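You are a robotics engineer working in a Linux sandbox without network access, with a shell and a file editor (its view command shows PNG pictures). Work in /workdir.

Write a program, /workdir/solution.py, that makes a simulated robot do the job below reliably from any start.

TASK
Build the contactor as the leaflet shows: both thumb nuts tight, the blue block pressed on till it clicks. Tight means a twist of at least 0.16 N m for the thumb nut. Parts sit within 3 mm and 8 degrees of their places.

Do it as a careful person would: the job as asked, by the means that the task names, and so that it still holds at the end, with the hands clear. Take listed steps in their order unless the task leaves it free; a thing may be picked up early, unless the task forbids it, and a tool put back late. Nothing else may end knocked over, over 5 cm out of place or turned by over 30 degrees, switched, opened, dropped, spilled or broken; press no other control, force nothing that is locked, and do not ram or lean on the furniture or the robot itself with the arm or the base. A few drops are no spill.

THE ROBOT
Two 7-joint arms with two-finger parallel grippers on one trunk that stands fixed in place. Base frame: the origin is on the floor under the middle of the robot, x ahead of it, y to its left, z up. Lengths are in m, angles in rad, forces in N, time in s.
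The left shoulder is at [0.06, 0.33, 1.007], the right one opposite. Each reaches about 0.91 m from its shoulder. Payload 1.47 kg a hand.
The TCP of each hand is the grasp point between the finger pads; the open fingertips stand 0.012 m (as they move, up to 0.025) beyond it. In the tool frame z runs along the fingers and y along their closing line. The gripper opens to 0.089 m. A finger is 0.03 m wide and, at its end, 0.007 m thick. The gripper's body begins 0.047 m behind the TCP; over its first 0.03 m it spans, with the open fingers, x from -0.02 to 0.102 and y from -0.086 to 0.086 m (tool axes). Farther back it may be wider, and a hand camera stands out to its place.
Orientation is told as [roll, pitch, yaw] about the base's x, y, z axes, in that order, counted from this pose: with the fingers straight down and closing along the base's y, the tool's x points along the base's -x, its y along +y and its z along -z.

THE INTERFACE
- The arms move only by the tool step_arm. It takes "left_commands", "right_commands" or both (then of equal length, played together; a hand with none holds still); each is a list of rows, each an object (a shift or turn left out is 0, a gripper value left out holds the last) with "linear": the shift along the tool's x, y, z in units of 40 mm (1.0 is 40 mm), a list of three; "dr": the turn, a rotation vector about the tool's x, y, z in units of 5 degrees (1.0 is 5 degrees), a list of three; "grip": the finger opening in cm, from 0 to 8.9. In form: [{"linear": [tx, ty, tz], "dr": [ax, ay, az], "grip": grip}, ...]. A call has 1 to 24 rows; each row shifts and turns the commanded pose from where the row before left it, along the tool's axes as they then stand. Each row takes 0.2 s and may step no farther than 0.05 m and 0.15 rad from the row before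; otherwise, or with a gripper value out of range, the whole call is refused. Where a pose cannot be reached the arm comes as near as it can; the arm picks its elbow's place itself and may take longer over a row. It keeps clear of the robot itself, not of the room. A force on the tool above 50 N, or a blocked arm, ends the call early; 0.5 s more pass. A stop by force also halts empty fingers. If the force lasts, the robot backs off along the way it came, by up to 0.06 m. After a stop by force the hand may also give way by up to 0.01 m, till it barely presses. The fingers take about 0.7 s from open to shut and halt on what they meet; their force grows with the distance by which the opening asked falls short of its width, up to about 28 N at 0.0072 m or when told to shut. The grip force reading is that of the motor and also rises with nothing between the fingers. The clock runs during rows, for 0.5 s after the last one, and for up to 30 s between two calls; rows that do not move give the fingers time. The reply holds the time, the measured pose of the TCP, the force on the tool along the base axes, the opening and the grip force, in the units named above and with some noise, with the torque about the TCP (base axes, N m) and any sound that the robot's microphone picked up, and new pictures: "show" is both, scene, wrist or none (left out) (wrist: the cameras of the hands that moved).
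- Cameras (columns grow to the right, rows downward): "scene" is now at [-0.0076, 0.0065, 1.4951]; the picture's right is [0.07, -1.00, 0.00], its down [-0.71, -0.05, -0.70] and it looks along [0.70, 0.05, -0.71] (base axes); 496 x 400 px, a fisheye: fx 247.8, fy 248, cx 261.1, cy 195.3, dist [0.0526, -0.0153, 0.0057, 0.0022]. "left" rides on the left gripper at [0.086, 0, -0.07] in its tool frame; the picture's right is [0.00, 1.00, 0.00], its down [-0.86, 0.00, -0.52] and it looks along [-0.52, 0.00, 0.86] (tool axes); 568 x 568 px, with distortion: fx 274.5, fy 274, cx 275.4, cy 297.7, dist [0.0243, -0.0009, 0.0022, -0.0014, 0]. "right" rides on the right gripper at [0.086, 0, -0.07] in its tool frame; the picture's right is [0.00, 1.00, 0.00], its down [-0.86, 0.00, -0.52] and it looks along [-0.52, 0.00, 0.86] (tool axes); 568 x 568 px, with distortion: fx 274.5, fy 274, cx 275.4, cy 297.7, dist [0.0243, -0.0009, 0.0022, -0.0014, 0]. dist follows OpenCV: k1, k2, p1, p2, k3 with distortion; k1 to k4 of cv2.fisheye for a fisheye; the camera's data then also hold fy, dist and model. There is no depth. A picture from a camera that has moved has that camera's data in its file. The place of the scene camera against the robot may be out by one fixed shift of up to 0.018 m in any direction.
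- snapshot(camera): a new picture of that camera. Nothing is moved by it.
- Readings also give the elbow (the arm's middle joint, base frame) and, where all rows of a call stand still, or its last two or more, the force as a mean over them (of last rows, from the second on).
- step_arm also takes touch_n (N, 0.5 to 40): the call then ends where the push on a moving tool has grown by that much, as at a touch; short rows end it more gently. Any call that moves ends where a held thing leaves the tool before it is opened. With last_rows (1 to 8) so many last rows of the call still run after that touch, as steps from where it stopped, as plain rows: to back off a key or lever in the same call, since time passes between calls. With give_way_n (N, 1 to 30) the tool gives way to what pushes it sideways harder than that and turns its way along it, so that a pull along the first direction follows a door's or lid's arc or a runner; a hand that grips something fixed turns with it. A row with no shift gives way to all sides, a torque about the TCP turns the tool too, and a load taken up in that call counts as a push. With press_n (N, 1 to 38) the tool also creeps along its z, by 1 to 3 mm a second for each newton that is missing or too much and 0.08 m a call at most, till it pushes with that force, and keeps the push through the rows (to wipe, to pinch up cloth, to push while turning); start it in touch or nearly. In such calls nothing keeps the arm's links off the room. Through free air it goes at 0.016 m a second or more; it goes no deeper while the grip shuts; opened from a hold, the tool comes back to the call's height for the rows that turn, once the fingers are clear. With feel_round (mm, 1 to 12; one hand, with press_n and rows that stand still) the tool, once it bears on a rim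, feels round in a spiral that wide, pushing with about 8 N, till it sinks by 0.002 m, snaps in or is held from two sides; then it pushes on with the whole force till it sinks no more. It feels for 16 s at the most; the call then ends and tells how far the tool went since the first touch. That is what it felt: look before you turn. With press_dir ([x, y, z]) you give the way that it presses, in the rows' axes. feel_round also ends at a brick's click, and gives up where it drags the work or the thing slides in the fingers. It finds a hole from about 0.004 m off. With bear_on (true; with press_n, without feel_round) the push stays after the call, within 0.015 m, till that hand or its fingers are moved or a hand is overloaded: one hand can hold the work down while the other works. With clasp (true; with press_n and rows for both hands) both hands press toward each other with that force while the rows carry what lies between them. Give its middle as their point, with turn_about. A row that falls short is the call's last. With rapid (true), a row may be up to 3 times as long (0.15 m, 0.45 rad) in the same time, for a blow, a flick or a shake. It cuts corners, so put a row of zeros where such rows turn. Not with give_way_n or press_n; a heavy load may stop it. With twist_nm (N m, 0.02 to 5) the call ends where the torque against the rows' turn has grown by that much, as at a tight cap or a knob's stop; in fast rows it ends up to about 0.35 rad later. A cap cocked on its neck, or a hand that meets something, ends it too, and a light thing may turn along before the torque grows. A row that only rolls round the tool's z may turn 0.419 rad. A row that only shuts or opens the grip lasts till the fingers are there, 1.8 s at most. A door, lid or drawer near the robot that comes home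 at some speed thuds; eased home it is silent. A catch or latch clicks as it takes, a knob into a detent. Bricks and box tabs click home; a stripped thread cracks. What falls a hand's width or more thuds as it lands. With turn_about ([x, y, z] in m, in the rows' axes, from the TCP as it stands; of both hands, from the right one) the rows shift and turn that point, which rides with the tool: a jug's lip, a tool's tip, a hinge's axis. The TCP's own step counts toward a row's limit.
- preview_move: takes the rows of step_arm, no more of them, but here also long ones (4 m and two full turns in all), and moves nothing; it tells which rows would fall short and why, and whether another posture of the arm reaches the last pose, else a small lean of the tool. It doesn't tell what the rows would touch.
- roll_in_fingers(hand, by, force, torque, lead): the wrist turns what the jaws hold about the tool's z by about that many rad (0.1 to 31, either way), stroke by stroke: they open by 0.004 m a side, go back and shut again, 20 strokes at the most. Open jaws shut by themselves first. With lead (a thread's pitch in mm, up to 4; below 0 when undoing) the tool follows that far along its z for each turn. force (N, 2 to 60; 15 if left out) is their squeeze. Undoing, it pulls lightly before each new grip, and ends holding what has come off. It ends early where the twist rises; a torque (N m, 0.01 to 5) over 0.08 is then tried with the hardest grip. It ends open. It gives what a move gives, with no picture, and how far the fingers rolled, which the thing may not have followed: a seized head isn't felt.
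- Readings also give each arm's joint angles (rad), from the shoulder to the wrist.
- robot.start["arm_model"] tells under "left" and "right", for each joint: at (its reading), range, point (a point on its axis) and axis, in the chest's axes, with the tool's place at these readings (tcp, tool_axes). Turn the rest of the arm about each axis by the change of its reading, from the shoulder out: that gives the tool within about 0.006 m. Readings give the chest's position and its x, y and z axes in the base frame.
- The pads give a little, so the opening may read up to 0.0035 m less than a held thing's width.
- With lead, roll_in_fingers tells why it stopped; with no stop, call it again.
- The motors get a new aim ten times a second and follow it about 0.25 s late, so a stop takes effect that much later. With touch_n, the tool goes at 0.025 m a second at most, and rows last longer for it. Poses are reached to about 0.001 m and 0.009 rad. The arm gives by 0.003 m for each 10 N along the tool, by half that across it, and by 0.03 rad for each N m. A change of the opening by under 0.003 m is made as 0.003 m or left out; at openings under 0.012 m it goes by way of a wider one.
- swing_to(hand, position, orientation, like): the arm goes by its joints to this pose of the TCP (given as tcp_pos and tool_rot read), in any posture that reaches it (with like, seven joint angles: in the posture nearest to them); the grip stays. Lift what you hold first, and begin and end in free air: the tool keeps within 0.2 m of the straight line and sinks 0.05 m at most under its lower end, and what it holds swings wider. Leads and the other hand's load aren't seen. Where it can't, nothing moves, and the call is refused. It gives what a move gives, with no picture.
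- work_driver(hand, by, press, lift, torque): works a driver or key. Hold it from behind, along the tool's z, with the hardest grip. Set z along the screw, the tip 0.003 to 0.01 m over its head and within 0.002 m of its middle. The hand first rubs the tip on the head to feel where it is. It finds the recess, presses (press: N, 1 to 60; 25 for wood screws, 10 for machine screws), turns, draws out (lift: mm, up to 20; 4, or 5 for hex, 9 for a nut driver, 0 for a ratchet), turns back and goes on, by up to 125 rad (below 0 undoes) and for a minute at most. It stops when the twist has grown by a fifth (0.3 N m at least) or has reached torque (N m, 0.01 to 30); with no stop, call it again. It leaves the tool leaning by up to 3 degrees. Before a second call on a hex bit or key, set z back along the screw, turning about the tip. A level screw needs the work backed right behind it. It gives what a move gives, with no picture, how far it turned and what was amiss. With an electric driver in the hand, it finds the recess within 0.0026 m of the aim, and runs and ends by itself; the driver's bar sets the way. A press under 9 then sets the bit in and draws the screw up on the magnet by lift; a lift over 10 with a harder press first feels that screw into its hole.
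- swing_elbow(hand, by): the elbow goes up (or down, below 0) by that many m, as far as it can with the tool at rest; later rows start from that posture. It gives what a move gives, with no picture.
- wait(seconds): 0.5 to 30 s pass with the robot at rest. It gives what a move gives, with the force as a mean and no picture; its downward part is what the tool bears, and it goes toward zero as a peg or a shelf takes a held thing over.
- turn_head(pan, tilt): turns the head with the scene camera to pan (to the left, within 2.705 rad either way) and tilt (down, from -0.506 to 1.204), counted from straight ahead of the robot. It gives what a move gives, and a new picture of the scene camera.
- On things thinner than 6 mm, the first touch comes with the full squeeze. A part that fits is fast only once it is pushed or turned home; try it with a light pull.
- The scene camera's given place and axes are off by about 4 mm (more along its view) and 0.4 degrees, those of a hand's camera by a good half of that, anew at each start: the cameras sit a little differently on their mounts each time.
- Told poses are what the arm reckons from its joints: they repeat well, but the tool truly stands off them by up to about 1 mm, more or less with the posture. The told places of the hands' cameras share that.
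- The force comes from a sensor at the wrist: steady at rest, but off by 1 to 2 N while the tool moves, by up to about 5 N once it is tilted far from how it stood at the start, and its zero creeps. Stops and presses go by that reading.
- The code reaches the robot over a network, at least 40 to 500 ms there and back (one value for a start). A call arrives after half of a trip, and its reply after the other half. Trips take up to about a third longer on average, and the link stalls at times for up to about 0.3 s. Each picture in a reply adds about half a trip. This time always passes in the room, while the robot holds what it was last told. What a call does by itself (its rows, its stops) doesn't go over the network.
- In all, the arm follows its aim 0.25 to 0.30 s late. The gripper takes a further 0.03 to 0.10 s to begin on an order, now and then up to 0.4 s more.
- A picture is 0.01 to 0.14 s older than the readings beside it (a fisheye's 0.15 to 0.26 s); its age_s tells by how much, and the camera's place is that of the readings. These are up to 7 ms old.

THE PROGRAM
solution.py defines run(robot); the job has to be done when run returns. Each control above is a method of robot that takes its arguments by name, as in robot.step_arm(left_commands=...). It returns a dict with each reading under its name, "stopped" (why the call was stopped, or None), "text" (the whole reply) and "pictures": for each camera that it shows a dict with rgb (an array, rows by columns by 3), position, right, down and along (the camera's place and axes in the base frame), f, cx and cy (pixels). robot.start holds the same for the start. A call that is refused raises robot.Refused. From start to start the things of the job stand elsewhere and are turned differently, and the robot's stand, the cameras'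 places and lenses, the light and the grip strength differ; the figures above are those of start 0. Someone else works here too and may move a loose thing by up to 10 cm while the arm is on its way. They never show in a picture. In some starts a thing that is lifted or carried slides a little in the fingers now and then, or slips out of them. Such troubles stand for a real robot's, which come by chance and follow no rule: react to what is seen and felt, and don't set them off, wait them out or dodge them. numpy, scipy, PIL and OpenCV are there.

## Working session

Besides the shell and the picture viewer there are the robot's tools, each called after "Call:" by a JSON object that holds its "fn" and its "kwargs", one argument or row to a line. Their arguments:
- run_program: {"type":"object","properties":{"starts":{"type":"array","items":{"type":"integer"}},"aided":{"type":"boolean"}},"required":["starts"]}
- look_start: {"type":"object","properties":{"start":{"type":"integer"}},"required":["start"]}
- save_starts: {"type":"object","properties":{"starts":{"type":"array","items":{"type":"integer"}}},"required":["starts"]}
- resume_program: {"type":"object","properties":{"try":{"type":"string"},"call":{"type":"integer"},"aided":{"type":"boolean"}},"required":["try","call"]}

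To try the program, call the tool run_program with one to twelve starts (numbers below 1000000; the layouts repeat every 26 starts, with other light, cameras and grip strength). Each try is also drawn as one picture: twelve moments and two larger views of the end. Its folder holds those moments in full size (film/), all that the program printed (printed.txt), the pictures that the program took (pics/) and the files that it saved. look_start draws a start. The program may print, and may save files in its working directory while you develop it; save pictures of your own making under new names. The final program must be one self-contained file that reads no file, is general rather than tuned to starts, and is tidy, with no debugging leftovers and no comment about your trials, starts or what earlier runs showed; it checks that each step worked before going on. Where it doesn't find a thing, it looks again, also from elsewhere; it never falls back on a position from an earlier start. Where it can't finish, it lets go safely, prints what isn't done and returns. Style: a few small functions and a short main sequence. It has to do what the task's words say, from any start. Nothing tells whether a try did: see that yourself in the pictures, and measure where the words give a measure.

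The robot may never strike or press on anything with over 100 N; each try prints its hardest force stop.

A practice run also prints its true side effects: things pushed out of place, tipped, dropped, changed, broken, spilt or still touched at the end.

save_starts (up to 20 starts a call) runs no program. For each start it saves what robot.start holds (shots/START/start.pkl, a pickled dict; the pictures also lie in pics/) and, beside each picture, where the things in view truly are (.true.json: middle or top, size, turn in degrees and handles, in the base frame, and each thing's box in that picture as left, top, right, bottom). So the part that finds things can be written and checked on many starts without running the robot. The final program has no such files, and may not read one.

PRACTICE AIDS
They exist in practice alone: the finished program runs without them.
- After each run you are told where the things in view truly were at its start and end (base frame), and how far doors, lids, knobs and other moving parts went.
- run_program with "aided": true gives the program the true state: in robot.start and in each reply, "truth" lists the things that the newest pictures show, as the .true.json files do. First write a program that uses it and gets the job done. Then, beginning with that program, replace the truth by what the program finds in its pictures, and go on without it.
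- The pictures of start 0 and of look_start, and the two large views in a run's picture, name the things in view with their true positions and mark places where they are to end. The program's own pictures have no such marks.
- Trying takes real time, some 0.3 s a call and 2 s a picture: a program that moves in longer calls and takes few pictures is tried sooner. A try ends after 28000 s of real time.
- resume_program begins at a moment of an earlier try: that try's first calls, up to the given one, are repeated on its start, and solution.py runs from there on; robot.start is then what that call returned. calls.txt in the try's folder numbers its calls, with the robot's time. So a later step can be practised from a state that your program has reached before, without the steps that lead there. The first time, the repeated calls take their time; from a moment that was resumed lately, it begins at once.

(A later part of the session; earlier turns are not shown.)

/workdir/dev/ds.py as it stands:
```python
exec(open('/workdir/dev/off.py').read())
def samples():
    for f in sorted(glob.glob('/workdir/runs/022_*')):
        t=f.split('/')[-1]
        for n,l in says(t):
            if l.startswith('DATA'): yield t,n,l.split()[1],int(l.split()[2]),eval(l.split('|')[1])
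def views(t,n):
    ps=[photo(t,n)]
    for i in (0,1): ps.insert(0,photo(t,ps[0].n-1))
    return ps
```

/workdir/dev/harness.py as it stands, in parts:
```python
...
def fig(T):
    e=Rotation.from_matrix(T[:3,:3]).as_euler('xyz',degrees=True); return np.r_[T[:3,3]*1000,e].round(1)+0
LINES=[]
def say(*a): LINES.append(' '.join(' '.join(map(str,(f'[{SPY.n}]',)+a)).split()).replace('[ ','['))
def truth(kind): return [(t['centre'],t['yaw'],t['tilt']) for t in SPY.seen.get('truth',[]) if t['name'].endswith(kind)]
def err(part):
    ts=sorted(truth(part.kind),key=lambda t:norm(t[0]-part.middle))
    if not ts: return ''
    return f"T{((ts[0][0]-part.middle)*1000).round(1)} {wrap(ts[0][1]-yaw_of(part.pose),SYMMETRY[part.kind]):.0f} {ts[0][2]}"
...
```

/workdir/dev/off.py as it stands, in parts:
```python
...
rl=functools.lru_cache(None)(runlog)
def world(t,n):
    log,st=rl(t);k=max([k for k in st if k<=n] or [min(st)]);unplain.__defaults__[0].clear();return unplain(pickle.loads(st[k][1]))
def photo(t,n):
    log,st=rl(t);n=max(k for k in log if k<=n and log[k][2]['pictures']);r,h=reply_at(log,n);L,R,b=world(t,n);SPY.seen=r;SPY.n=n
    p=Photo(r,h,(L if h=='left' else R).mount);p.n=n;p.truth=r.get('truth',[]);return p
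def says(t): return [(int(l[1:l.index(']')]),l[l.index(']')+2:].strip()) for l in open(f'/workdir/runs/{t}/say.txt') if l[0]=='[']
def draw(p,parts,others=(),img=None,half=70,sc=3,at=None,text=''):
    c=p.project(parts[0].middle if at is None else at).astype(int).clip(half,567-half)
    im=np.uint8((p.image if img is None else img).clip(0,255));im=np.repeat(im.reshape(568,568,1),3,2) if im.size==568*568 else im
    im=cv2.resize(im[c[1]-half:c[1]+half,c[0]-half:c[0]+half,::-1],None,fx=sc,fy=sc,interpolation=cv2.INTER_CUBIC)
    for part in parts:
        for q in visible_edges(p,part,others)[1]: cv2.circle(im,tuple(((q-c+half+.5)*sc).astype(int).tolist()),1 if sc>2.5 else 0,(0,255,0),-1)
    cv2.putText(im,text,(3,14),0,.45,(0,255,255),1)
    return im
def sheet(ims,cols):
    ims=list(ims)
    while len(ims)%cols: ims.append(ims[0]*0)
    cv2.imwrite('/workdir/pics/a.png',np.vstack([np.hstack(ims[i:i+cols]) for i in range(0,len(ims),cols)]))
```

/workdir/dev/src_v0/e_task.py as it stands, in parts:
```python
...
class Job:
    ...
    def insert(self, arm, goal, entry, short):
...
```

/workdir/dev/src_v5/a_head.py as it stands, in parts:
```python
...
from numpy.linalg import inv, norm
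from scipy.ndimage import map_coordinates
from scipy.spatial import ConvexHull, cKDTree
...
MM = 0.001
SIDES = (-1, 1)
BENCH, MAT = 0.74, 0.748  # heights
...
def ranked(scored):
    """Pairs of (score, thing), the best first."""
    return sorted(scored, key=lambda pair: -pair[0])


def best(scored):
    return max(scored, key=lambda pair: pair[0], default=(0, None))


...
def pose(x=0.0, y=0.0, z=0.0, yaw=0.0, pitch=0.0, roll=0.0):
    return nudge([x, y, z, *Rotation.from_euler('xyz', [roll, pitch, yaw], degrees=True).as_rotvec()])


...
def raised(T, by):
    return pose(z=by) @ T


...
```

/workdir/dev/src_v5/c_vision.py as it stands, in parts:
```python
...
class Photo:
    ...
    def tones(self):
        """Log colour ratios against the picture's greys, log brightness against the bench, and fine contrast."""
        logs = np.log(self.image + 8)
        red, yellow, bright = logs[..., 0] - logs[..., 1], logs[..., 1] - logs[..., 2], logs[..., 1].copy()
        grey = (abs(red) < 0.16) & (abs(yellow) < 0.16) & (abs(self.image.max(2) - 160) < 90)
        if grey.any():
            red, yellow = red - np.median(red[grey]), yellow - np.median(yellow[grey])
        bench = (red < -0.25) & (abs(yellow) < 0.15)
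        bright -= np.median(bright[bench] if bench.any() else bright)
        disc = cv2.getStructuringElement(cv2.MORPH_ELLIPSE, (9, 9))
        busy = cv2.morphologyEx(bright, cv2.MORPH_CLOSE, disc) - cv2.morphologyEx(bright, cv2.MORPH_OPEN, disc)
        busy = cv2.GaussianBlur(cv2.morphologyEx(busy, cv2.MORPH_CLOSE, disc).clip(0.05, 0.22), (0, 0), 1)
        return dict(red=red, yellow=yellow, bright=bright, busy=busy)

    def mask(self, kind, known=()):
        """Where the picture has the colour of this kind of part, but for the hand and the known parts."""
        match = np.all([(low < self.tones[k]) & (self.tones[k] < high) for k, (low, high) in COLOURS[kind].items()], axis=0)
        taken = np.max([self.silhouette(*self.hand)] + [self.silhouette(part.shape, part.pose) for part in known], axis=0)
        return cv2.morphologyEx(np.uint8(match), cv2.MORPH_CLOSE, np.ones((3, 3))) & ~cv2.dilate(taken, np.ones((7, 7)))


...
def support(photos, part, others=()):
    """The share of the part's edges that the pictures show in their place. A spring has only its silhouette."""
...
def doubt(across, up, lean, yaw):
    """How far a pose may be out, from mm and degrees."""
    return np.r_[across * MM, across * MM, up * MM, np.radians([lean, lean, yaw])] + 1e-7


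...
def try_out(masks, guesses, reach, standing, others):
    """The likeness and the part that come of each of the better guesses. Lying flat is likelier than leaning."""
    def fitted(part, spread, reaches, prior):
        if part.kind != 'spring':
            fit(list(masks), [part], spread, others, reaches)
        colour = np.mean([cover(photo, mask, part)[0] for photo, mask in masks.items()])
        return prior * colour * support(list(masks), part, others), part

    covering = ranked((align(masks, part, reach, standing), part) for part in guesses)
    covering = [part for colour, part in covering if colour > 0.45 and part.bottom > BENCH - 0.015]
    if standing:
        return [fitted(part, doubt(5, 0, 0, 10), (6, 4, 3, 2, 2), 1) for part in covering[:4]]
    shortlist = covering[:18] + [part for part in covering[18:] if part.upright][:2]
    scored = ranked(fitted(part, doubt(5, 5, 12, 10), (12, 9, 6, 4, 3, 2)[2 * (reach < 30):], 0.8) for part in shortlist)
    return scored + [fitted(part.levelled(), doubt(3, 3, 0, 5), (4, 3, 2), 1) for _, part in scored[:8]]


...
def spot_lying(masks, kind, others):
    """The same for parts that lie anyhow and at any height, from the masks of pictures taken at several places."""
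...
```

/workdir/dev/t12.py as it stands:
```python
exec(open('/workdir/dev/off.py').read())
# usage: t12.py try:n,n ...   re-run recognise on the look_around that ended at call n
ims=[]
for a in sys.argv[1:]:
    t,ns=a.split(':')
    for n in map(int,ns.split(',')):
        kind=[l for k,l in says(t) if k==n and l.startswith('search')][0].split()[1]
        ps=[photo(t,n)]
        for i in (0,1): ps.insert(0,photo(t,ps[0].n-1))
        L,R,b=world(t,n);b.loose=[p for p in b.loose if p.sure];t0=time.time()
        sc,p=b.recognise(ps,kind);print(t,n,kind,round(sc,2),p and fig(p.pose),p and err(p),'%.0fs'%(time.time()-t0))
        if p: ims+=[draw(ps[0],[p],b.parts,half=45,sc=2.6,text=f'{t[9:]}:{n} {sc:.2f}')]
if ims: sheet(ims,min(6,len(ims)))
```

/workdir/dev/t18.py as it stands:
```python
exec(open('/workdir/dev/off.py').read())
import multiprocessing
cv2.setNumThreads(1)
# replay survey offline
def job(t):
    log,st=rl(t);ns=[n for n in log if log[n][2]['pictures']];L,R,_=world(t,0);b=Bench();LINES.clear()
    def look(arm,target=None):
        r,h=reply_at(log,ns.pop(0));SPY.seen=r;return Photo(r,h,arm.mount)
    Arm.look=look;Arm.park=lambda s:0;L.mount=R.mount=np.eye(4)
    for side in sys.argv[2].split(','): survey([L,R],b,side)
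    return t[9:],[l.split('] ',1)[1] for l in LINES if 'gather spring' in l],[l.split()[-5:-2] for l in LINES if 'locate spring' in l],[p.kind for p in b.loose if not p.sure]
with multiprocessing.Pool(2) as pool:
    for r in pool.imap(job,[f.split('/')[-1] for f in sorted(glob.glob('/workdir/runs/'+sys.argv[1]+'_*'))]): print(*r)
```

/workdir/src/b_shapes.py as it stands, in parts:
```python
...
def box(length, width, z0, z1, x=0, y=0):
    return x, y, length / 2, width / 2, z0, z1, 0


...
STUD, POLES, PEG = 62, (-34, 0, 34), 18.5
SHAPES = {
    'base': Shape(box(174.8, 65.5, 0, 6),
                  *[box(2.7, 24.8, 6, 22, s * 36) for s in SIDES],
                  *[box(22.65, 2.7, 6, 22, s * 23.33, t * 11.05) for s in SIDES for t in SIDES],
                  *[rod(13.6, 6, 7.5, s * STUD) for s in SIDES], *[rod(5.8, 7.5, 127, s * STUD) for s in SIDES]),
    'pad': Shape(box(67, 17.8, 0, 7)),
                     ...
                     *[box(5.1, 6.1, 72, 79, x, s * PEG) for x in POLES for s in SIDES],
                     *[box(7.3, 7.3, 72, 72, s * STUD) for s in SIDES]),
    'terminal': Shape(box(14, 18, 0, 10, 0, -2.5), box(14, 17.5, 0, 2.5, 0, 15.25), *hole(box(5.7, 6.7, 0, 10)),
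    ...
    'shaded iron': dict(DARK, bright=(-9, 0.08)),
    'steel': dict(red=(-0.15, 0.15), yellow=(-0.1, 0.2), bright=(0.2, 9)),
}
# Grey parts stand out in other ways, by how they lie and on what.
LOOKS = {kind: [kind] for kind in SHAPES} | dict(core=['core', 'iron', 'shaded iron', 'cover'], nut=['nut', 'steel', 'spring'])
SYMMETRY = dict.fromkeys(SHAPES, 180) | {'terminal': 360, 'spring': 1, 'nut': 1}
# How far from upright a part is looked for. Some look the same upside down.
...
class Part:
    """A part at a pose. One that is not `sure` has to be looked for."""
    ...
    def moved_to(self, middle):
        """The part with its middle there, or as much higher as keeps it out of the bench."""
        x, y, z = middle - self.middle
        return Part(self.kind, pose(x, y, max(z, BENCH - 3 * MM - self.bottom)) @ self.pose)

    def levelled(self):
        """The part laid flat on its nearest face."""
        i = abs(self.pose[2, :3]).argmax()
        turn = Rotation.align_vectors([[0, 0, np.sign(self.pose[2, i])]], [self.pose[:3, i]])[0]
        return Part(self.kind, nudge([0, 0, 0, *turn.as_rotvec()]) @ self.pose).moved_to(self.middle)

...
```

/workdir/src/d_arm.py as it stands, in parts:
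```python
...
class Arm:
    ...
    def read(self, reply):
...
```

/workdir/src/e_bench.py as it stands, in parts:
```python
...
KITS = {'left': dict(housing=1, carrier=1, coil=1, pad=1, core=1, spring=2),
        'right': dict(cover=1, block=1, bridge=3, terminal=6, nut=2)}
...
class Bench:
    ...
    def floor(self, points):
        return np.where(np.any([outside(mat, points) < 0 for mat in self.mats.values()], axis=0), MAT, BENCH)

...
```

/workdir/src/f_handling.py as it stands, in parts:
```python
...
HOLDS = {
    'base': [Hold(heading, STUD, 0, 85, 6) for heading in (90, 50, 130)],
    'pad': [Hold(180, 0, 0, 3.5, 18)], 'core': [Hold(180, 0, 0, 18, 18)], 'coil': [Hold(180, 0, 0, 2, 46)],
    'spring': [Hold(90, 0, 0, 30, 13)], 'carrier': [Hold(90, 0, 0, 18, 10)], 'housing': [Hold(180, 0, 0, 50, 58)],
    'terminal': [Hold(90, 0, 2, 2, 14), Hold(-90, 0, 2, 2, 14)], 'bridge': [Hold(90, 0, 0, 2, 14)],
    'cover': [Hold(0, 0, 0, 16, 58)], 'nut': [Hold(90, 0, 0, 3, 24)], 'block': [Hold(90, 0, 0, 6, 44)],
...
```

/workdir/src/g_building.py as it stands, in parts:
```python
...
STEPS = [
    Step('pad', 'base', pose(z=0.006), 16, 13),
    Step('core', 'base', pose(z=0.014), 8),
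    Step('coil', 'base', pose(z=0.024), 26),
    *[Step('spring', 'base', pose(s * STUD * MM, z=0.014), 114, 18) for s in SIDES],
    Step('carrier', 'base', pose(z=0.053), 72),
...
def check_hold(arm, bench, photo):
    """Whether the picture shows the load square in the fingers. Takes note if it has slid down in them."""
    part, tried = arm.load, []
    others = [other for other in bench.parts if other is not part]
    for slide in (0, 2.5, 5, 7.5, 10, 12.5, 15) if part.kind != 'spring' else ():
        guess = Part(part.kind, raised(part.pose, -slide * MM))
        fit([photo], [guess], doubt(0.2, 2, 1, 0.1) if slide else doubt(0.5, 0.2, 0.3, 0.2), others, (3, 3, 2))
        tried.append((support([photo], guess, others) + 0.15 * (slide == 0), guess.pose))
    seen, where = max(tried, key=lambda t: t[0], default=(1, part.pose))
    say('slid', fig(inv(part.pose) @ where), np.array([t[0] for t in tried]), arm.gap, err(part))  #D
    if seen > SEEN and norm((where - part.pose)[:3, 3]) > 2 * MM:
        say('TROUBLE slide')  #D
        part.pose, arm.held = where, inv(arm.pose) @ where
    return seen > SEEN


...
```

View /workdir/pics/a.png

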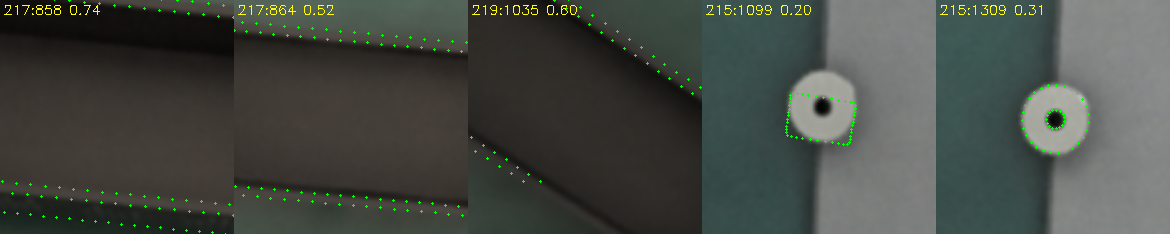

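```bash
cd /workdir; export OMP_NUM_THREADS=1 OPENBLAS_NUM_THREADS=1
python - <<'E'
from dev.sub import sub
sub('c_vision.py',"""        return dict(red=red, yellow=yellow, bright=bright, busy=busy)""","""        spot = cv2.morphologyEx(cv2.GaussianBlur(bright, (0, 0), 1), cv2.MORPH_TOPHAT, np.ones((35, 35)))
        return dict(red=red, yellow=yellow, bright=bright, busy=busy, spot=spot)""")
sub('c_vision.py','"""Log colour ratios against the picture\'s greys, log brightness against the bench, and fine contrast."""','"""Log colour ratios against the picture\'s greys, log brightness against the bench, fine and coarse contrast."""')
sub('b_shapes.py',"""bright=(0.2, 9)),
}""","""bright=(0.2, 9)),
    'gleam': dict(red=(-0.15, 0.15), yellow=(-0.1, 0.2), bright=(0.2, 9), spot=(0.12, 9)),
}""")
sub('b_shapes.py',"""LOOKS = {kind: [kind] for kind in SHAPES} | dict(core=['core', 'iron', 'shaded iron', 'cover'], nut=['nut', 'steel', 'spring'])""",
"""LOOKS = {kind: [kind] for kind in SHAPES} | dict(core=['core', 'iron', 'shaded iron', 'cover'],
                                                 nut=['nut', 'steel', 'gleam', 'spring'])""")
sub('c_vision.py',"""        taken = np.max(""","""        if kind == 'housing':  # it bears a label
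            match = binary_fill_holes(match)
        taken = np.max(""")
sub('a_head.py',"import map_coordinates","import binary_fill_holes, map_coordinates")
E
python dev/t12.py 025_start218:927,933 025_start214:589 025_start215:1099,1303,1309 025_start216:1102; cp pics/a.png pics/b.png; python dev/t17.py gleam 025_start215:1095,1099 ; python - <<'E'
import cv2,numpy as np
a=cv2.imread('/workdir/pics/a.png');b=cv2.imread('/workdir/pics/b.png');a=cv2.resize(a,(b.shape[1],a.shape[0]*b.shape[1]//a.shape[1]));cv2.imwrite('/workdir/pics/a.png',np.vstack([b,a]))
E
```

```text
025_start218 927 cover 0.81 [760.3 -48.3 784.  180.    0.  103. ] T[ 0.7 -0.7 -2.1] 0 180 11s
025_start218 933 cover 0.72 [ 760.3  -48.4  783.9 -180.     0.   -77. ] T[ 0.7 -0.6 -2. ] -0 180 11s
025_start214 589 housing 0.74 [705.3  85.8 773.4  89.7  -3.   94.2] T[-0.7 -0.7 -0.6] -0 90 14s
025_start215 1099 nut 0.79 [ 625.5 -153.8  747.3    0.     0.   -21.1] T[-0.4  0.8  0.7] 0 0 3s
025_start215 1303 nut 0.42 [ 626.5 -152.3  750.3    0.     0.    -0.2] T[-1.5 -0.7 -2.3] 0 0 1s
025_start215 1309 nut 0.78 [ 625.4 -153.9  747.3    0.     0.    -7.7] T[-0.4  0.9  0.7] -0 0 5s
025_start216 1102 nut 0.49 [625.5 -23.3 855.1   0.    0.    4.9] T[-1.5  0.3 -1.1] 0 0 3s
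025_start215 1095 []
025_start215 1099 []
```

View /workdir/pics/a.png

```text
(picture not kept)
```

```bash
cd /workdir; export OMP_NUM_THREADS=1 OPENBLAS_NUM_THREADS=1
A=$(grep -E "search (cover|housing) .*\] 0\.[3-9]" runs/02[345]_*/say.txt | sed -E 's|runs/([^/]*)/say.txt:\[([0-9]*)\].*|\1:\2|' | grep -v "21[789]" | head -16); python dev/t12.py $A | cut -c1-130 &
python dev/t18.py '024' left 2>&1 | tail -12 | cut -c1-200; wait
```

```text
200 ['gather spring 2 [0.78 0.76 0.71 0.69 0.69]'] [['2.', '0.', ']'], ['1.3', '0.', ']']] []
201 ['gather spring 2 [0.73 0.72 0.7 0.7 0.6 ]'] [['2.2', '0.', ']'], ['1.8', '0.', ']']] []
202 ['gather spring 2 [0.77 0.74 0.72 0.72 0.67]'] [['2.4', '0.', ']'], ['1.5', '0.', ']']] []
203 ['gather spring 2 [0.78 0.71 0.69 0.69 0.68]'] [['1.5', '0.', ']'], ['1.4', '0.', ']']] []
204 ['gather spring 2 [0.77 0.76 0.75 0.74 0.72]'] [['0.7', '0.', ']'], ['1.6', '0.', ']']] []
205 ['gather spring 2 [0.73 0.69 0.69 0.67 0.59]'] [['0.7', '0.', ']'], ['-0.5', '0.', ']']] []
206 ['gather spring 2 [0.81 0.79 0.74 0.73 0.69]'] [['2.1', '0.', ']'], ['1.1', '0.', ']']] []
207 ['gather spring 2 [0.77 0.77 0.75 0.69 0.68]'] [['1.1', '0.', ']'], ['0.2', '0.', ']']] []
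27 ['gather spring 2 [0.72 0.7 0.7 0.66 0.66]'] [['0.2', '0.', ']'], ['-0.2', '0.', ']']] []
3 ['gather spring 2 [0.77 0.75 0.73 0.69 0.67]'] [['0.3', '0.', ']'], ['0.', '0.', ']']] []
023_start100 927 cover 0.65 [ 754.6 -270.4  748.7    0.     0.    84.5] T[ 1.4  0.4 -0.6] -1 0 14s
023_start100 959 cover 0.5 [ 675.7 -108.5  744.9    0.8    3.1   82. ] T[1.8 0.4 0.2] -0 3 16s
023_start100 982 cover 0.67 [ 725.1 -271.2  748.9    0.     0.    82. ] T[ 0.9  0.2 -0.8] 0 0 14s
023_start102 1172 cover 0.71 [ 754.8 -269.2  748.4    0.     0.    81.2] T[-0.8  0.2 -0.3] -0 0 14s
023_start102 1190 cover 0.7 [ 754.8 -269.   748.7    0.     0.    81. ] T[-0.8 -0.  -0.6] -0 0 13s
023_start102 1208 cover 0.7 [ 754.9 -269.   748.9    0.     0.    81. ] T[-0.9 -0.  -0.8] -0 0 11s
023_start102 1226 cover 0.69 [ 754.8 -268.9  749.1    0.     0.    81.2] T[-0.8 -0.1 -1. ] -0 0 9s
023_start102 1244 cover 0.67 [ 754.8 -268.9  748.6    0.     0.    81.2] T[-0.8 -0.1 -0.5] -0 0 9s
023_start32 321 housing 0.66 [712.6 288.3 748.4   0.    0.   38.3] T[0.4 0.7 0.1] -0 0 7s
023_start32 327 housing 0.88 [712.6 288.8 748.3   0.    0.   38.4] T[0.4 0.2 0.2] -0 0 13s
024_start200 579 housing 0.85 [739.7 309.5 748.2   0.    0.   88.7] T[0.3 0.5 0.3] 0 0 13s
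024_start201 594 cover 0.66 [ 739.7 -229.5  748.1    0.     0.    90.8] T[ 0.3  0.5 -0. ] 0 0 8s
024_start205 311 housing 0.77 [619.9 231.2 748.4   0.    0.   89.9] T[ 0.1 -0.2  0.1] 0 0 9s
024_start205 409 housing 0.64 [620.7 229.5 820.5 180.    0.  -89.9] T[0.3 0.5 7. ] -0 0 15s
024_start207 308 housing 0.88 [766.2 279.2 748.4   0.    0.   92.8] T[-0.2 -0.2  0.1] 0 0 14s
024_start207 332 housing 0.75 [745.1 214.2 748.5   0.    0.   91.3] T[-0.1 -0.2 -0. ] -0 0 12s
```

```bash
cd /workdir; export OMP_NUM_THREADS=1 OPENBLAS_NUM_THREADS=1; python dev/t15.py nut; python dev/t15.py nut neg 14; grep -h "slid" runs/02[45]_*/say.txt | head -3; cat dev/st2.py
```

```text
nut 8s .00 .17 .21 .33 .34 .39 .62 .65 .73 .74 .74 .75 .79 .80
nut 5s .12 .12 .17 .17 .22 .24 .41
[99] slid [-0.1 0.2 -0.1 0. 0.2 0. ] [0.94 0.77 0.39 0.42 0.37 0.34 0.33] 0.018 T[1.2 -0.4 -0.7] -0 0
[101] slid [0. -0.1 0. 0. 0. 0. ] [0.96 0.65 0.48 0.52 0.33 0.2 0.27] 0.018 T[0.4 -0.3 0.2] -0 0
[124] slid [0.3 0. 0.1 0.3 0. -0.1] [0.74 0.71 0.6 0.46 0.41 0.34 0.57] 0.018 T[0.7 0.3 -0.2] -0 1
import glob,re,sys,collections,numpy as np
d=collections.defaultdict(list)
for f in sorted(glob.glob(f'/workdir/runs/{sys.argv[1]}_*/say.txt')):
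    k=None;pe=0;L=open(f).readlines();t=f.split('/')[3];t=t[1:3]+'_'+t[9:]
    for i,l in enumerate(L):
        if '=====' in l:
            pe=0
            if 'trouble' not in l: k=l.split()[2]
        if ' peck ' in l: pe=1
        g=re.findall(r'\[([^\]]*)\]',l);v=lambda s:[float(x) for x in s.split()]
        if ' slid ' in l and not pe and k!='spring':
            bad=len(g)>3 and np.linalg.norm(v(g[3]))>4
            d['hold',k].append((max(v(g[2])),f'{t}:{g[0]}'+'!'*bool(bad)))
        if ' seated ' in l and pe and '=====' in ''.join(L[i+1:i+7]) and 'TROUBLE' not in L[i+1]:
            d['seat',k].append((v(re.findall(r'\[([^\]]*)\]',L[i-1])[3])[-1],f'{t}:{g[0]}'))
            d['colour',k].append((float(l.split()[3]),f'{t}:{g[0]}'))
            o=v(g[1]);d['off',k].append((-round(max(np.hypot(*o[:2]),o[2]),1),f'{t}:{g[0]}'))
for k in sorted(d):
    s=sorted(d[k]);print(*k,len(s),'med',s[len(s)//2][0],*[f'{a}({b})' if j<2 else f'{a}'+'!'*('!' in b) for j,(a,b) in enumerate(s[:5])])
```

```bash
cd /workdir; export OMP_NUM_THREADS=1 OPENBLAS_NUM_THREADS=1; cp pics/a.png pics/b.png; python dev/t15.py nut; python - <<'E'
import cv2,numpy as np
a=cv2.imread('/workdir/pics/a.png');b=cv2.imread('/workdir/pics/b.png');cv2.imwrite('/workdir/pics/c.png',np.vstack([a,b]))
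from dev.sub import sub
sub('b_shapes.py',"""                     *[box(7.3, 7.3, 72, 72, s * STUD) for s in SIDES]),""","""                     *[box(7.3, 7.3, 72, 72, s * STUD) for s in SIDES], box(144.2, 52.2, 0, 0)),""")
E
cat > dev/t21.py <<'E'
exec(open('/workdir/dev/off.py').read())
import multiprocessing
# best upright vs best upside-down likeness
def job(a):
    t,n=a.split(':');n=int(n)
    kind=[l for k,l in says(t) if k==n and l.startswith('search')][0].split()[1]
    ps=[photo(t,n)]
    for i in (0,1): ps.insert(0,photo(t,ps[0].n-1))
    L,R,b=world(t,n);b.loose=[p for p in b.loose if p.sure]
    known = b.loose + [part for part in b.built if part.kind == ('base' if kind=='cover' else kind)]
    f=[(l*(0.7 if p.bottom < b.floor(p.points).min() - 5 * MM else 1),p) for l,p in spot_lying({p:p.mask(kind,known) for p in ps},kind,b.parts)]
    return f'{a[1:3]}_{a[9:]} {kind} up %.2f down %.2f true %s'%(best(x for x in f if x[1].pose[2,2]>.7)[0],best(x for x in f if x[1].upside_down)[0],truth(kind)[0][2])
with multiprocessing.Pool(2) as pool: print('\n'.join(pool.map(job,sys.argv[1:],1)))
E
python dev/t21.py $(grep -E "search (cover|housing) .*\] 0\.[3-9]" runs/02[345]_*/say.txt | sed -E 's|runs/([^/]*)/say.txt:\[([0-9]*)\].*|\1:\2|' | awk -F: '{if(++c[$1]<=3)print}')
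```

```text
nut 7s .00 .17 .21 .33 .34 .39 .62 .65 .73 .74 .74 .75 .79 .80
23_100:927 cover up 0.65 down 0.39 true 0
23_100:959 cover up 0.50 down 0.28 true 3
23_100:982 cover up 0.67 down 0.35 true 0
23_102:1172 cover up 0.71 down 0.39 true 0
23_102:1190 cover up 0.70 down 0.38 true 0
23_102:1208 cover up 0.70 down 0.40 true 0
23_32:321 housing up 0.66 down 0.36 true 0
23_32:327 housing up 0.88 down 0.40 true 0
24_200:579 housing up 0.85 down 0.40 true 0
24_201:594 cover up 0.66 down 0.26 true 0
24_205:311 housing up 0.77 down 0.39 true 0
24_205:409 housing up 0.30 down 0.39 true 0
24_207:308 housing up 0.88 down 0.48 true 0
24_207:332 housing up 0.75 down 0.40 true 0
24_207:338 housing up 0.89 down 0.32 true 0
24_27:431 housing up 0.85 down 0.49 true 0
25_210:785 cover up 0.42 down 0.22 true 3
25_210:791 cover up 0.51 down 0.22 true 3
25_210:797 cover up 0.40 down 0.23 true 3
25_214:711 housing up 0.31 down 0.37 true 90
25_214:827 housing up 0.31 down 0.36 true 90
25_214:943 housing up 0.32 down 0.32 true 90
25_215:895 cover up 0.11 down 0.11 true 90
25_215:901 cover up 0.11 down 0.12 true 90
25_215:923 cover up 0.14 down 0.11 true 90
25_216:962 cover up 0.55 down 0.30 true 3
25_216:984 cover up 0.69 down 0.39 true 0
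25_216:1015 cover up 0.52 down 0.31 true 3
25_217:338 housing up 0.90 down 0.43 true 0
25_217:858 cover up 0.43 down 0.74 true 179
25_217:864 cover up 0.30 down 0.52 true 179
25_218:927 cover up 0.33 down 0.81 true 180
25_218:933 cover up 0.31 down 0.72 true 180
25_218:945 cover up 0.37 down 0.72 true 180
25_219:995 cover up 0.18 down 0.14 true 104
25_219:1001 cover up 0.13 down 0.12 true 104
25_219:1035 cover up 0.23 down 0.60 true 180
```

View /workdir/pics/c.png

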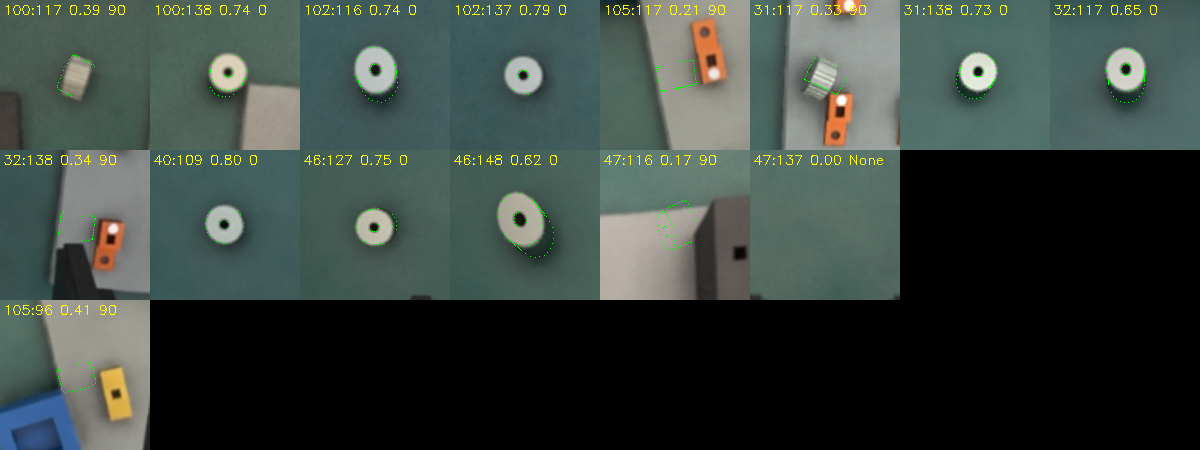

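```bash
cd /workdir; export OMP_NUM_THREADS=1 OPENBLAS_NUM_THREADS=1; python - <<'E'
from dev.sub import sub
sub('c_vision.py',"""        spot = cv2.morphologyEx(cv2.GaussianBlur(bright, (0, 0), 1), cv2.MORPH_TOPHAT, np.ones((35, 35)))
""","""        mat = np.median(np.r_[bright[grey & (bright > 0.2)], 0.2])
        spot = cv2.morphologyEx(cv2.GaussianBlur(bright, (0, 0), 1).clip(mat), cv2.MORPH_TOPHAT, np.ones((35, 35)))
""")
sub('b_shapes.py',"bright=(0.2, 9), spot=(0.12, 9)","spot=(0.1, 9)")
E
grep -E "^\[409\]|^\[41[0-9]\]" runs/024_start205/say.txt | cut -c1-150; python dev/t15.py nut; python dev/t15.py nut neg 14; python dev/t12.py 025_start215:1099,1303,1309
cat > dev/t22.py <<'E'
exec(open('/workdir/dev/off.py').read())
t,n=sys.argv[1].split(':');n=int(n)
kind=[l for k,l in says(t) if k==n and l.startswith('search')][0].split()[1]
ps=[photo(t,n)]
for i in (0,1): ps.insert(0,photo(t,ps[0].n-1))
L,R,b=world(t,n);b.loose=[p for p in b.loose if p.sure];ims=[]
for colour in LOOKS[kind]:
    known = b.loose + [part for part in b.built if part.kind == ('base' if colour in LOOKS['core'][1:] else kind)]
    masks={p:p.mask(colour,known) for p in ps}
    f=ranked(spot_lying(masks,kind,b.parts))
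    for l,p in f[:int(sys.argv[2])]: print(colour,round(l,2),fig(p.pose),err(p),round(support(ps,p,b.parts),2))
    at=np.array(sorted(truth(kind),key=lambda x:norm(x[0][:2]-ps[0].camera[:2,3]))[0][0]);h=int(sys.argv[3])
    ims+=[draw(p,[f[0][1]] if f else [],b.parts,half=h,sc=110/h,at=at,text=colour) for p in ps]+[draw(p,[],img=masks[p]*255,half=h,sc=110/h,at=at) for p in ps]
sheet(ims,6)
E
python dev/t22.py 024_start205:409 14 110
```

```text
[409] search housing [0.6 0.24] 0.42 [618.3 229.5 748.7 0. 0. 90. ] T[2.7 0.5 -0.2] 0 0
[412] locate housing [620.5 229.7 748.7 0. 0. -89.8] by [-0.2 2.2 0. 0.2] [0.82] [0.85 0.51 0.45 0.83 0.37] T[0.5 0.3 -0.2] -0 0
[415] locate housing [620.7 229.6 748.3 0. 0. -89.9] by [0.2 0.1 -0.4 -0.1] [0.84 0.87] [0.89 0.51 0.54 0.42 0.36] T[0.3 0.4 0.2] -0 0
[418] gripped 0.058 0.058 [90.39 0.11 0.11]
nut 3s .00 .00 .06 .12 .33 .39 .62 .65 .68 .73 .74 .75 .79 .80
nut 1s .00 .00 .00 .06 .08 .17 .17
025_start215 1099 nut 0.52 [ 625.4 -153.8  747.3    0.     0.   -19. ] T[-0.4  0.8  0.7] 0 0 2s
025_start215 1303 nut 0.42 [ 626.5 -152.3  750.3    0.     0.    -0.2] T[-1.5 -0.7 -2.3] 0 0 1s
025_start215 1309 nut 0.54 [ 625.4 -153.9  747.3    0.     0.    -9.2] T[-0.4  0.9  0.7] 0 0 5s
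housing 0.39 [620.1 229.7 823.6 180.    0.  -90. ] T[0.9 0.3 3.9] -0 0 0.43
housing 0.32 [620.1 229.7 823.7 179.5  -0.1 -90.1] T[1.3 0.3 3.8] 0 0 0.43
housing 0.31 [620.9 229.7 823.9 180.    0.  -88.7] T[0.1 0.3 3.6] -1 0 0.35
housing 0.3 [619.2 229.2 755.2   0.    0.   90. ] T[ 1.8  0.8 -6.7] 0 0 0.36
housing 0.29 [617.1 229.4 754.4   2.4   0.   89.9] T[ 2.3  0.6 -5.9] 0 0 0.43
housing 0.23 [ 619.5  229.6  823.8 -178.1   -0.2  -88.4] T[0.2 0.5 3.7] -2 0 0.33
housing 0.22 [618.  229.7 824.4 180.    0.  -94.1] T[3.  0.3 3.1] 4 0 0.27
housing 0.2 [619.5 229.6 748.9   0.    0.   81.3] T[ 1.5  0.4 -0.4] 9 0 0.28
housing 0.18 [621.6 231.2 758.    0.    0.   94.6] T[-0.6 -1.2 -9.5] -5 0 0.24
housing 0.15 [618.5 229.7 749.4   1.2   0.1  81.2] T[ 1.7  0.3 -0.9] 9 0 0.27
housing 0.15 [619.1 229.5 824.3 177.9   0.1 -94.9] T[3.3 0.3 3.2] 5 0 0.24
housing 0.15 [620.4 229.  748.5   0.    0.   74.3] T[0.6 1.  0. ] 16 0 0.24
housing 0.14 [621.6 229.6 749.1   0.    0.  104.2] T[-0.6  0.4 -0.6] -14 0 0.22
housing 0.13 [623.3 230.7 749.3  -2.6  -0.4 104.7] T[-0.7 -0.  -0.7] -15 0 0.24
```

View /workdir/pics/a.png

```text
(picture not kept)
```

```bash
cd /workdir; export OMP_NUM_THREADS=1 OPENBLAS_NUM_THREADS=1; K=pad,coil,carrier,terminal,bridge,block,nut; timeout 280 python dev/t15.py $K | cut -c1-330; python - <<'E'
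from dev.sub import sub
sub('c_vision.py',"""    return scored + [fitted(part.levelled(), doubt(3, 3, 0, 5), (4, 3, 2), 1) for _, part in scored[:8]]
""","""    flat = [part.levelled() for _, part in scored[:8]]
    resting = [Part(part.kind, raised(part.pose, level - part.bottom)) for part in flat for level in (BENCH, MAT)
               if 2 * MM < abs(level - part.bottom) < 0.01 and part.kind != 'spring']
    return scored + [fitted(part, doubt(3, 3, 0, 5), (4, 3, 2), 1) for part in flat + resting]
""")
E
timeout 290 python dev/t15.py $K | cut -c1-330
```

```text
pad 2s .71!47:418(e1 14/157) .84!46:399(e1 0/172) .85 .86 .87 .90 .92
coil 4s .87 .88 .89 .89 .89 .91 .93
carrier 13s .68!46:297(e1 90/99) .78 .78 .79 .80 .82 .83
terminal 4s .00!47:164(eNone None/0) .53 .69 .74 .74 .76 .76 .77 .78 .79 .79 .80 .80!46:217(e2 180/173) .81 .81 .83 .84!100:165(e3 180/173) .85 .85!105:174(e2 180/173) .86!32:159(e2 180/173) .87!46:175(e1 180/173) .88!31:170(e2 180/173)
bridge 2s .83 .83 .84 .85 .86 .86 .86 .86 .87 .87 .87 .87 .87 .87 .87 .88 .90 .90
block 6s .00 .64 .77 .78 .80 .92 .97
nut 3s .00 .00 .06 .12 .33 .39 .62 .65 .68 .73 .74 .75 .79 .80
pad 2s .76!47:418(e2 0/157) .84!46:399(e1 0/172) .86 .86 .87 .90 .92
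coil 5s .88 .88 .89 .89 .89 .91 .93
carrier 15s .68!46:297(e1 90/99) .78 .78 .79 .80 .82 .83
terminal 4s .00!47:164(eNone None/0) .53 .70 .74 .75 .76 .76 .77 .78 .79 .79 .80 .80!46:217(e2 180/173) .81 .81 .83 .84!100:165(e3 180/173) .85 .85!105:174(e2 180/173) .86!32:159(e2 180/173) .87!46:175(e1 180/173) .88!31:170(e2 180/173)
bridge 2s .83 .83 .84 .85 .86 .86 .86 .86 .87 .87 .87 .87 .87 .87 .88 .88 .90 .90
block 7s .00 .64 .77 .78 .80 .92 .97
nut 4s .00 .00 .06 .12 .39 .55 .62 .66 .68 .73 .74 .75 .79 .80
```

```bash
cd /workdir; export OMP_NUM_THREADS=1 OPENBLAS_NUM_THREADS=1; python dev/t21.py 024_start205:409 025_start210:785 025_start217:864 024_start207:308; cat > dev/t23.py <<'E'
exec(open('/workdir/dev/off.py').read())
import multiprocessing
# replay of check_hold's no-slide fit: needs the pose before; use the logged truth offset as the start
def job(t):
    out=[];k=None;pe=0;log,st=rl(t)
    for n,l in says(t):
        if l.startswith('=====') :
            pe=0
            if 'trouble' not in l: k=l.split()[1]
        if l.startswith('peck'): pe=1
        if l.startswith('slid') and not pe and k!='spring':
            g=re.findall(r'\[([^\]]*)\]',l);v=lambda s:np.array([float(x) for x in s.split()])
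            out.append((k,round(v(g[1])[0]-.15,2),round(v(g[1])[1:].max(),2),t,n,l[l.index('T['):] if 'T[' in l else ''))
    return out
R=sum(map(job,[f.split('/')[-2] for f in sorted(glob.glob('/workdir/runs/02[345]_*/say.txt'))]),[])
for k in HOLDS:
    r=sorted(x[1:] for x in R if x[0]==k)
    if r: print(k,len(r),*[f'{a}/{b} {t[1:3]}_{t[9:]}:{n} {e} |' for a,b,t,n,e in r[:4] if a<.5],'next',[x[0] for x in r if x[0]>=.5][:2])
E
python dev/t23.py
```

```text
24_205:409 housing up 0.78 down 0.39 true 0
25_210:785 cover up 0.42 down 0.22 true 3
25_217:864 cover up 0.31 down 0.60 true 179
24_207:308 housing up 0.88 down 0.48 true 0
pad 62 0.0/0.0 25_212:173 T[1.4 -0.1 0.7] -0 180 | 0.35/0.59 25_214:124 T[-0.8 -3. 3. ] 0 10 | next [np.float64(0.63), np.float64(0.65)]
core 58 0.25/0.31 25_212:446 T[-2.8 -4.3 -12.5] -2 15 | 0.34/0.3 25_212:443 T[-2.5 -3.9 -12.5] -2 16 | 0.46/0.39 25_215:126 T[0.2 1.3 0.8] 1 0 | next [np.float64(0.55), np.float64(0.58)]
coil 54 0.42/1.0 25_214:268 T[-1.1 -1.1 -4.1] 0 0 | next [np.float64(0.9), np.float64(0.92)]
carrier 48 0.4/0.8 24_205:226 T[0.5 0.4 -4. ] -0 0 | 0.42/0.8 23_102:237 T[-0.3 -0.3 -4.5] -0 0 | 0.45/0.93 25_213:225 T[0.3 0.5 -5.1] 0 0 | 0.46/0.87 25_216:228 T[0.1 -0.2 -3.7] -0 0 | next [np.float64(0.79), np.float64(0.81)]
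housing 51 0.12/0.17 25_217:314 T[0.9 15.5 -11.5] 0 2 | 0.42/0.91 24_3:312 T[0.3 0.1 -3.5] -0 0 | next [np.float64(0.84), np.float64(0.85)]
terminal 266 0.39/0.44 25_215:390 T[-6.7 1.4 0.3] -0 0 | 0.4/0.2 23_32:765 T[0.1 -0.4 0.6] -0 1 | 0.43/0.51 25_215:392 T[-6.3 1.3 -0.5] 0 0 | 0.44/0.27 23_32:763 T[0.3 -0.9 0.2] -0 1 | next [np.float64(0.5), np.float64(0.55)]
bridge 122 0.26/0.42 23_31:954 T[-0.9 0.7 2. ] 3 166 | 0.38/0.47 23_31:952 T[-0.7 0.3 1.6] 3 166 | 0.42/0.98 25_217:646 T[1. 1.2 -2.2] 0 1 | 0.45/1.0 25_217:648 T[0.9 0.5 -2.1] -0 1 | next [np.float64(0.8), np.float64(0.81)]
cover 33 0.3/0.2 25_215:959 T[0.9 -0.1 0.7] -0 0 | 0.33/0.2 24_207:643 T[-0.5 1. 0.7] -1 0 | 0.34/0.21 24_205:752 T[0.9 1.3 -1.3] -0 0 | 0.39/0.31 24_207:641 T[-0. 0.7 -0.1] 0 0 | next [np.float64(0.61), np.float64(0.65)]
nut 58 0.2/0.92 24_200:1075 T[1.8 0.4 -2. ] -0 0 | 0.37/0.59 23_100:1200 T[0.3 0.4 -3.8] 0 11 | next [np.float64(0.53), np.float64(0.79)]
block 26 0.17/0.62 24_207:896 T[0.9 -0.1 -11.6] -0 0 | 0.31/0.63 24_200:1125 T[1.3 0.3 -2.2] -0 1 | 0.31/0.81 24_203:1004 T[-0.9 1.5 -4.1] -0 1 | next [np.float64(0.57), np.float64(0.71)]
```

```bash
cd /workdir; export OMP_NUM_THREADS=1 OPENBLAS_NUM_THREADS=1; python - <<'E'
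from dev.sub import sub
sub('g_building.py',"doubt(0.2, 2, 1, 0.1) if slide else doubt(0.5, 0.2, 0.3, 0.2), others, (3, 3, 2))","doubt(0.2, 2, 1, 0.1) if slide else doubt(0.7, 0.3, 0.3, 0.4), others, (3, 3, 2) if slide else (6, 4, 3, 2))")
E
cat > dev/t24.py <<'E'
exec(open('/workdir/dev/off.py').read())
import multiprocessing
# check_hold from the true pose minus the logged error
def job(a):
    t,n,k,l=a;p=photo(t,n);L,R,b=world(t,n);arm=L if k in KITS['left'] else R
    step=STEPS[len(b.built)-1];mate=next(q for q in b.built if q.kind==step.mate)
    e=np.array([float(x) for x in re.findall(r'T\[([^\]]*)\]',l)[0].split()]);w=l.split()
    c,yaw,tilt=min(truth(k),key=lambda x:norm(x[0]-p.hand[1][:3,3]))
    part=Part(k,mate.pose@step.seat).moved_to(c-e*MM);b.loose=[q for q in b.loose if q.kind!=k]
    arm.pose=p.hand[1];arm.load=part;arm.held=inv(arm.pose)@part.pose;LINES.clear()
    ok=check_hold(arm,b,p);g=re.findall(r'\[([^\]]*)\]',LINES[0])
    return k,round(float(g[2].split()[0])-.15,2),round(float(re.findall(r'\[([^\]]*)\]',l)[1].split()[0])-.15,2),round(norm(c-part.middle)*1000,1),round(norm(e),1),f'{t[1:3]}_{t[9:]}:{n}',ok,len(LINES)>1
A=[]
for t in [f.split('/')[-2] for f in sorted(glob.glob('/workdir/runs/02[45]_*/say.txt'))]:
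    k=None;pe=0
    for n,l in says(t):
        if l.startswith('====='):
            pe=0
            if 'trouble' not in l: k=l.split()[1]
        if l.startswith('peck'): pe=1
        if l.startswith('slid') and not pe and k!='spring' and 'T[' in l: A.append((t,n,k,l))
with multiprocessing.Pool(2) as pool: R=pool.map(job,A,20)
for k in HOLDS:
    r=sorted(x[1:] for x in R if x[0]==k)
    if r: print(k,len(r),'low',[(float(x[0]),float(x[1])) for x in r if not x[6]][:4],'rejected',[x[4] for x in r if not x[5]],'updated(err after,before)',[(float(x[2]),float(x[3])) for x in r if x[6]])
E
timeout 560 python dev/t24.py
```

```text
pad 42 low [(0.0, 0.0), (0.55, 0.93), (0.61, 0.73), (0.64, 0.63)] rejected ['25_212:173'] updated(err after,before) [(17.8, 4.3)]
core 40 low [(0.35, 0.25), (0.36, 0.34), (0.51, 0.46), (0.55, 0.55)] rejected [] updated(err after,before) [(1.0, 1.8)]
coil 36 low [(0.9, 0.9), (0.92, 0.92), (0.94, 0.93), (0.94, 0.93)] rejected [] updated(err after,before) [(1.7, 4.4)]
carrier 36 low [(0.81, 0.81), (0.81, 0.82), (0.82, 0.81), (0.83, 0.82)] rejected [] updated(err after,before) [(0.4, 4.1), (0.7, 5.1), (0.5, 3.7)]
housing 39 low [(0.18, 0.12), (0.84, 0.84), (0.85, 0.85), (0.86, 0.86)] rejected ['25_217:314'] updated(err after,before) [(0.4, 3.5)]
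terminal 206 low [(0.39, 0.39), (0.43, 0.5), (0.43, 0.55), (0.46, 0.43)] rejected [] updated(err after,before) []
bridge 96 low [(0.81, 0.81), (0.84, 0.82), (0.84, 0.83), (0.84, 0.84)] rejected [] updated(err after,before) []
cover 31 low [(0.38, 0.33), (0.39, 0.39), (0.5, 0.43), (0.61, 0.61)] rejected [] updated(err after,before) []
nut 52 low [(0.79, 0.79), (0.79, 0.82), (0.82, 0.81), (0.82, 0.82)] rejected [] updated(err after,before) []
block 26 low [(0.64, 0.76), (0.73, 0.71), (0.73, 0.73), (0.73, 0.75)] rejected [] updated(err after,before) [(1.3, 11.6), (2.2, 2.6), (1.7, 4.5)]
```

```bash
cd /workdir; export OMP_NUM_THREADS=1 OPENBLAS_NUM_THREADS=1; python - <<'E'
from dev.sub import sub
sub('g_building.py',"""    for slide in (0, 2.5, 5, 7.5, 10, 12.5, 15) if part.kind != 'spring' else ():
""","""    square = [(0, doubt(0.5, 0.2, 0.3, 0.2), (3, 3, 2)), (0, doubt(1, 1, 0.3, 0.5), (6, 4, 3, 2, 2))]
    slid = [(slide, doubt(0.2, 2, 1, 0.1), (3, 3, 2)) for slide in (2.5, 5, 7.5, 10, 12.5, 15)]
    for slide, spread, reaches in square + slid if part.kind != 'spring' else ():
""")
sub('g_building.py',"doubt(0.2, 2, 1, 0.1) if slide else doubt(0.7, 0.3, 0.3, 0.4), others, (3, 3, 2) if slide else (6, 4, 3, 2))","spread, others, reaches)")
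E
timeout 570 python dev/t24.py
```

```text
pad 42 low [(0.0, 0.0), (0.53, 0.78), (0.55, 0.93), (0.66, 0.63)] rejected ['25_212:173'] updated(err after,before) [(17.8, 4.3)]
core 40 low [(0.25, 0.25), (0.36, 0.34), (0.46, 0.55), (0.51, 0.46)] rejected [] updated(err after,before) [(1.0, 1.8)]
coil 36 low [(0.9, 0.9), (0.92, 0.92), (0.93, 0.93), (0.93, 0.94)] rejected [] updated(err after,before) [(1.7, 4.4)]
carrier 36 low [(0.81, 0.81), (0.81, 0.81), (0.82, 0.82), (0.82, 0.82)] rejected [] updated(err after,before) [(0.4, 4.1), (0.7, 5.1), (0.5, 3.7)]
housing 39 low [(0.12, 0.12), (0.56, 0.89), (0.56, 0.9), (0.56, 0.9)] rejected ['25_217:314'] updated(err after,before) [(0.4, 3.5)]
terminal 206 low [(0.39, 0.39), (0.44, 0.43), (0.48, 0.5), (0.49, 0.49)] rejected [] updated(err after,before) []
bridge 96 low [(0.43, 0.42), (0.45, 0.45), (0.8, 0.82), (0.8, 0.9)] rejected [] updated(err after,before) []
cover 31 low [(0.23, 0.3), (0.25, 0.33), (0.33, 0.34), (0.39, 0.39)] rejected [] updated(err after,before) []
nut 52 low [(0.14, 0.2), (0.77, 0.79), (0.81, 0.82), (0.82, 0.81)] rejected [] updated(err after,before) []
block 26 low [(0.61, 0.57), (0.71, 0.71), (0.71, 0.71), (0.72, 0.72)] rejected [] updated(err after,before) [(1.3, 11.6), (1.7, 4.5), (2.2, 2.6)]
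```

```bash
cd /workdir; export OMP_NUM_THREADS=1 OPENBLAS_NUM_THREADS=1; python - <<'E'
from dev.sub import sub
sub('g_building.py',"[:3, 3]) > 2 * MM:\n        say('TROUBLE slide')","[:3, 3]) > 1.5 * MM:\n        say('TROUBLE slide')")
E
sed -i 's/round(float(g\[2\].split()\[0\])-.15,2)/round(max(map(float,g[2].split()[:2]))-.15,2)/' dev/t24.py; timeout 570 python dev/t24.py
```

```text
pad 42 low [(0.0, 0.0), (0.6, 0.93), (0.66, 0.63), (0.66, 0.78)] rejected ['25_212:173'] updated(err after,before) [(17.8, 4.3)]
core 40 low [(0.34, 0.25), (0.39, 0.34), (0.51, 0.46), (0.57, 0.55)] rejected [] updated(err after,before) [(1.0, 1.8), (0.4, 1.4), (0.5, 1.8)]
coil 36 low [(0.9, 0.9), (0.92, 0.92), (0.94, 0.93), (0.94, 0.93)] rejected [] updated(err after,before) [(1.7, 4.4)]
carrier 36 low [(0.81, 0.81), (0.82, 0.81), (0.82, 0.82), (0.83, 0.82)] rejected [] updated(err after,before) [(0.4, 4.1), (0.7, 5.1), (0.5, 3.7)]
housing 39 low [(0.17, 0.12), (0.84, 0.84), (0.85, 0.85), (0.86, 0.86)] rejected ['25_217:314'] updated(err after,before) [(0.4, 3.5)]
terminal 206 low [(0.4, 0.39), (0.44, 0.43), (0.48, 0.5), (0.57, 0.55)] rejected [] updated(err after,before) [(1.4, 1.3), (1.9, 1.7), (0.8, 1.2), (0.9, 1.5), (1.2, 1.6)]
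bridge 96 low [(0.81, 0.81), (0.84, 0.83), (0.84, 0.84), (0.85, 0.84)] rejected [] updated(err after,before) [(2.5, 1.1)]
cover 31 low [(0.39, 0.39), (0.45, 0.33), (0.61, 0.61), (0.65, 0.65)] rejected [] updated(err after,before) [(1.6, 2.0), (1.9, 2.0), (1.2, 1.1)]
nut 52 low [(0.79, 0.79), (0.81, 0.82), (0.82, 0.81), (0.82, 0.82)] rejected [] updated(err after,before) [(1.1, 2.7)]
block 26 low [(0.72, 0.71), (0.73, 0.73), (0.74, 0.72), (0.75, 0.75)] rejected [] updated(err after,before) [(1.3, 11.6), (2.2, 2.6), (1.7, 4.5), (0.8, 1.7)]
```

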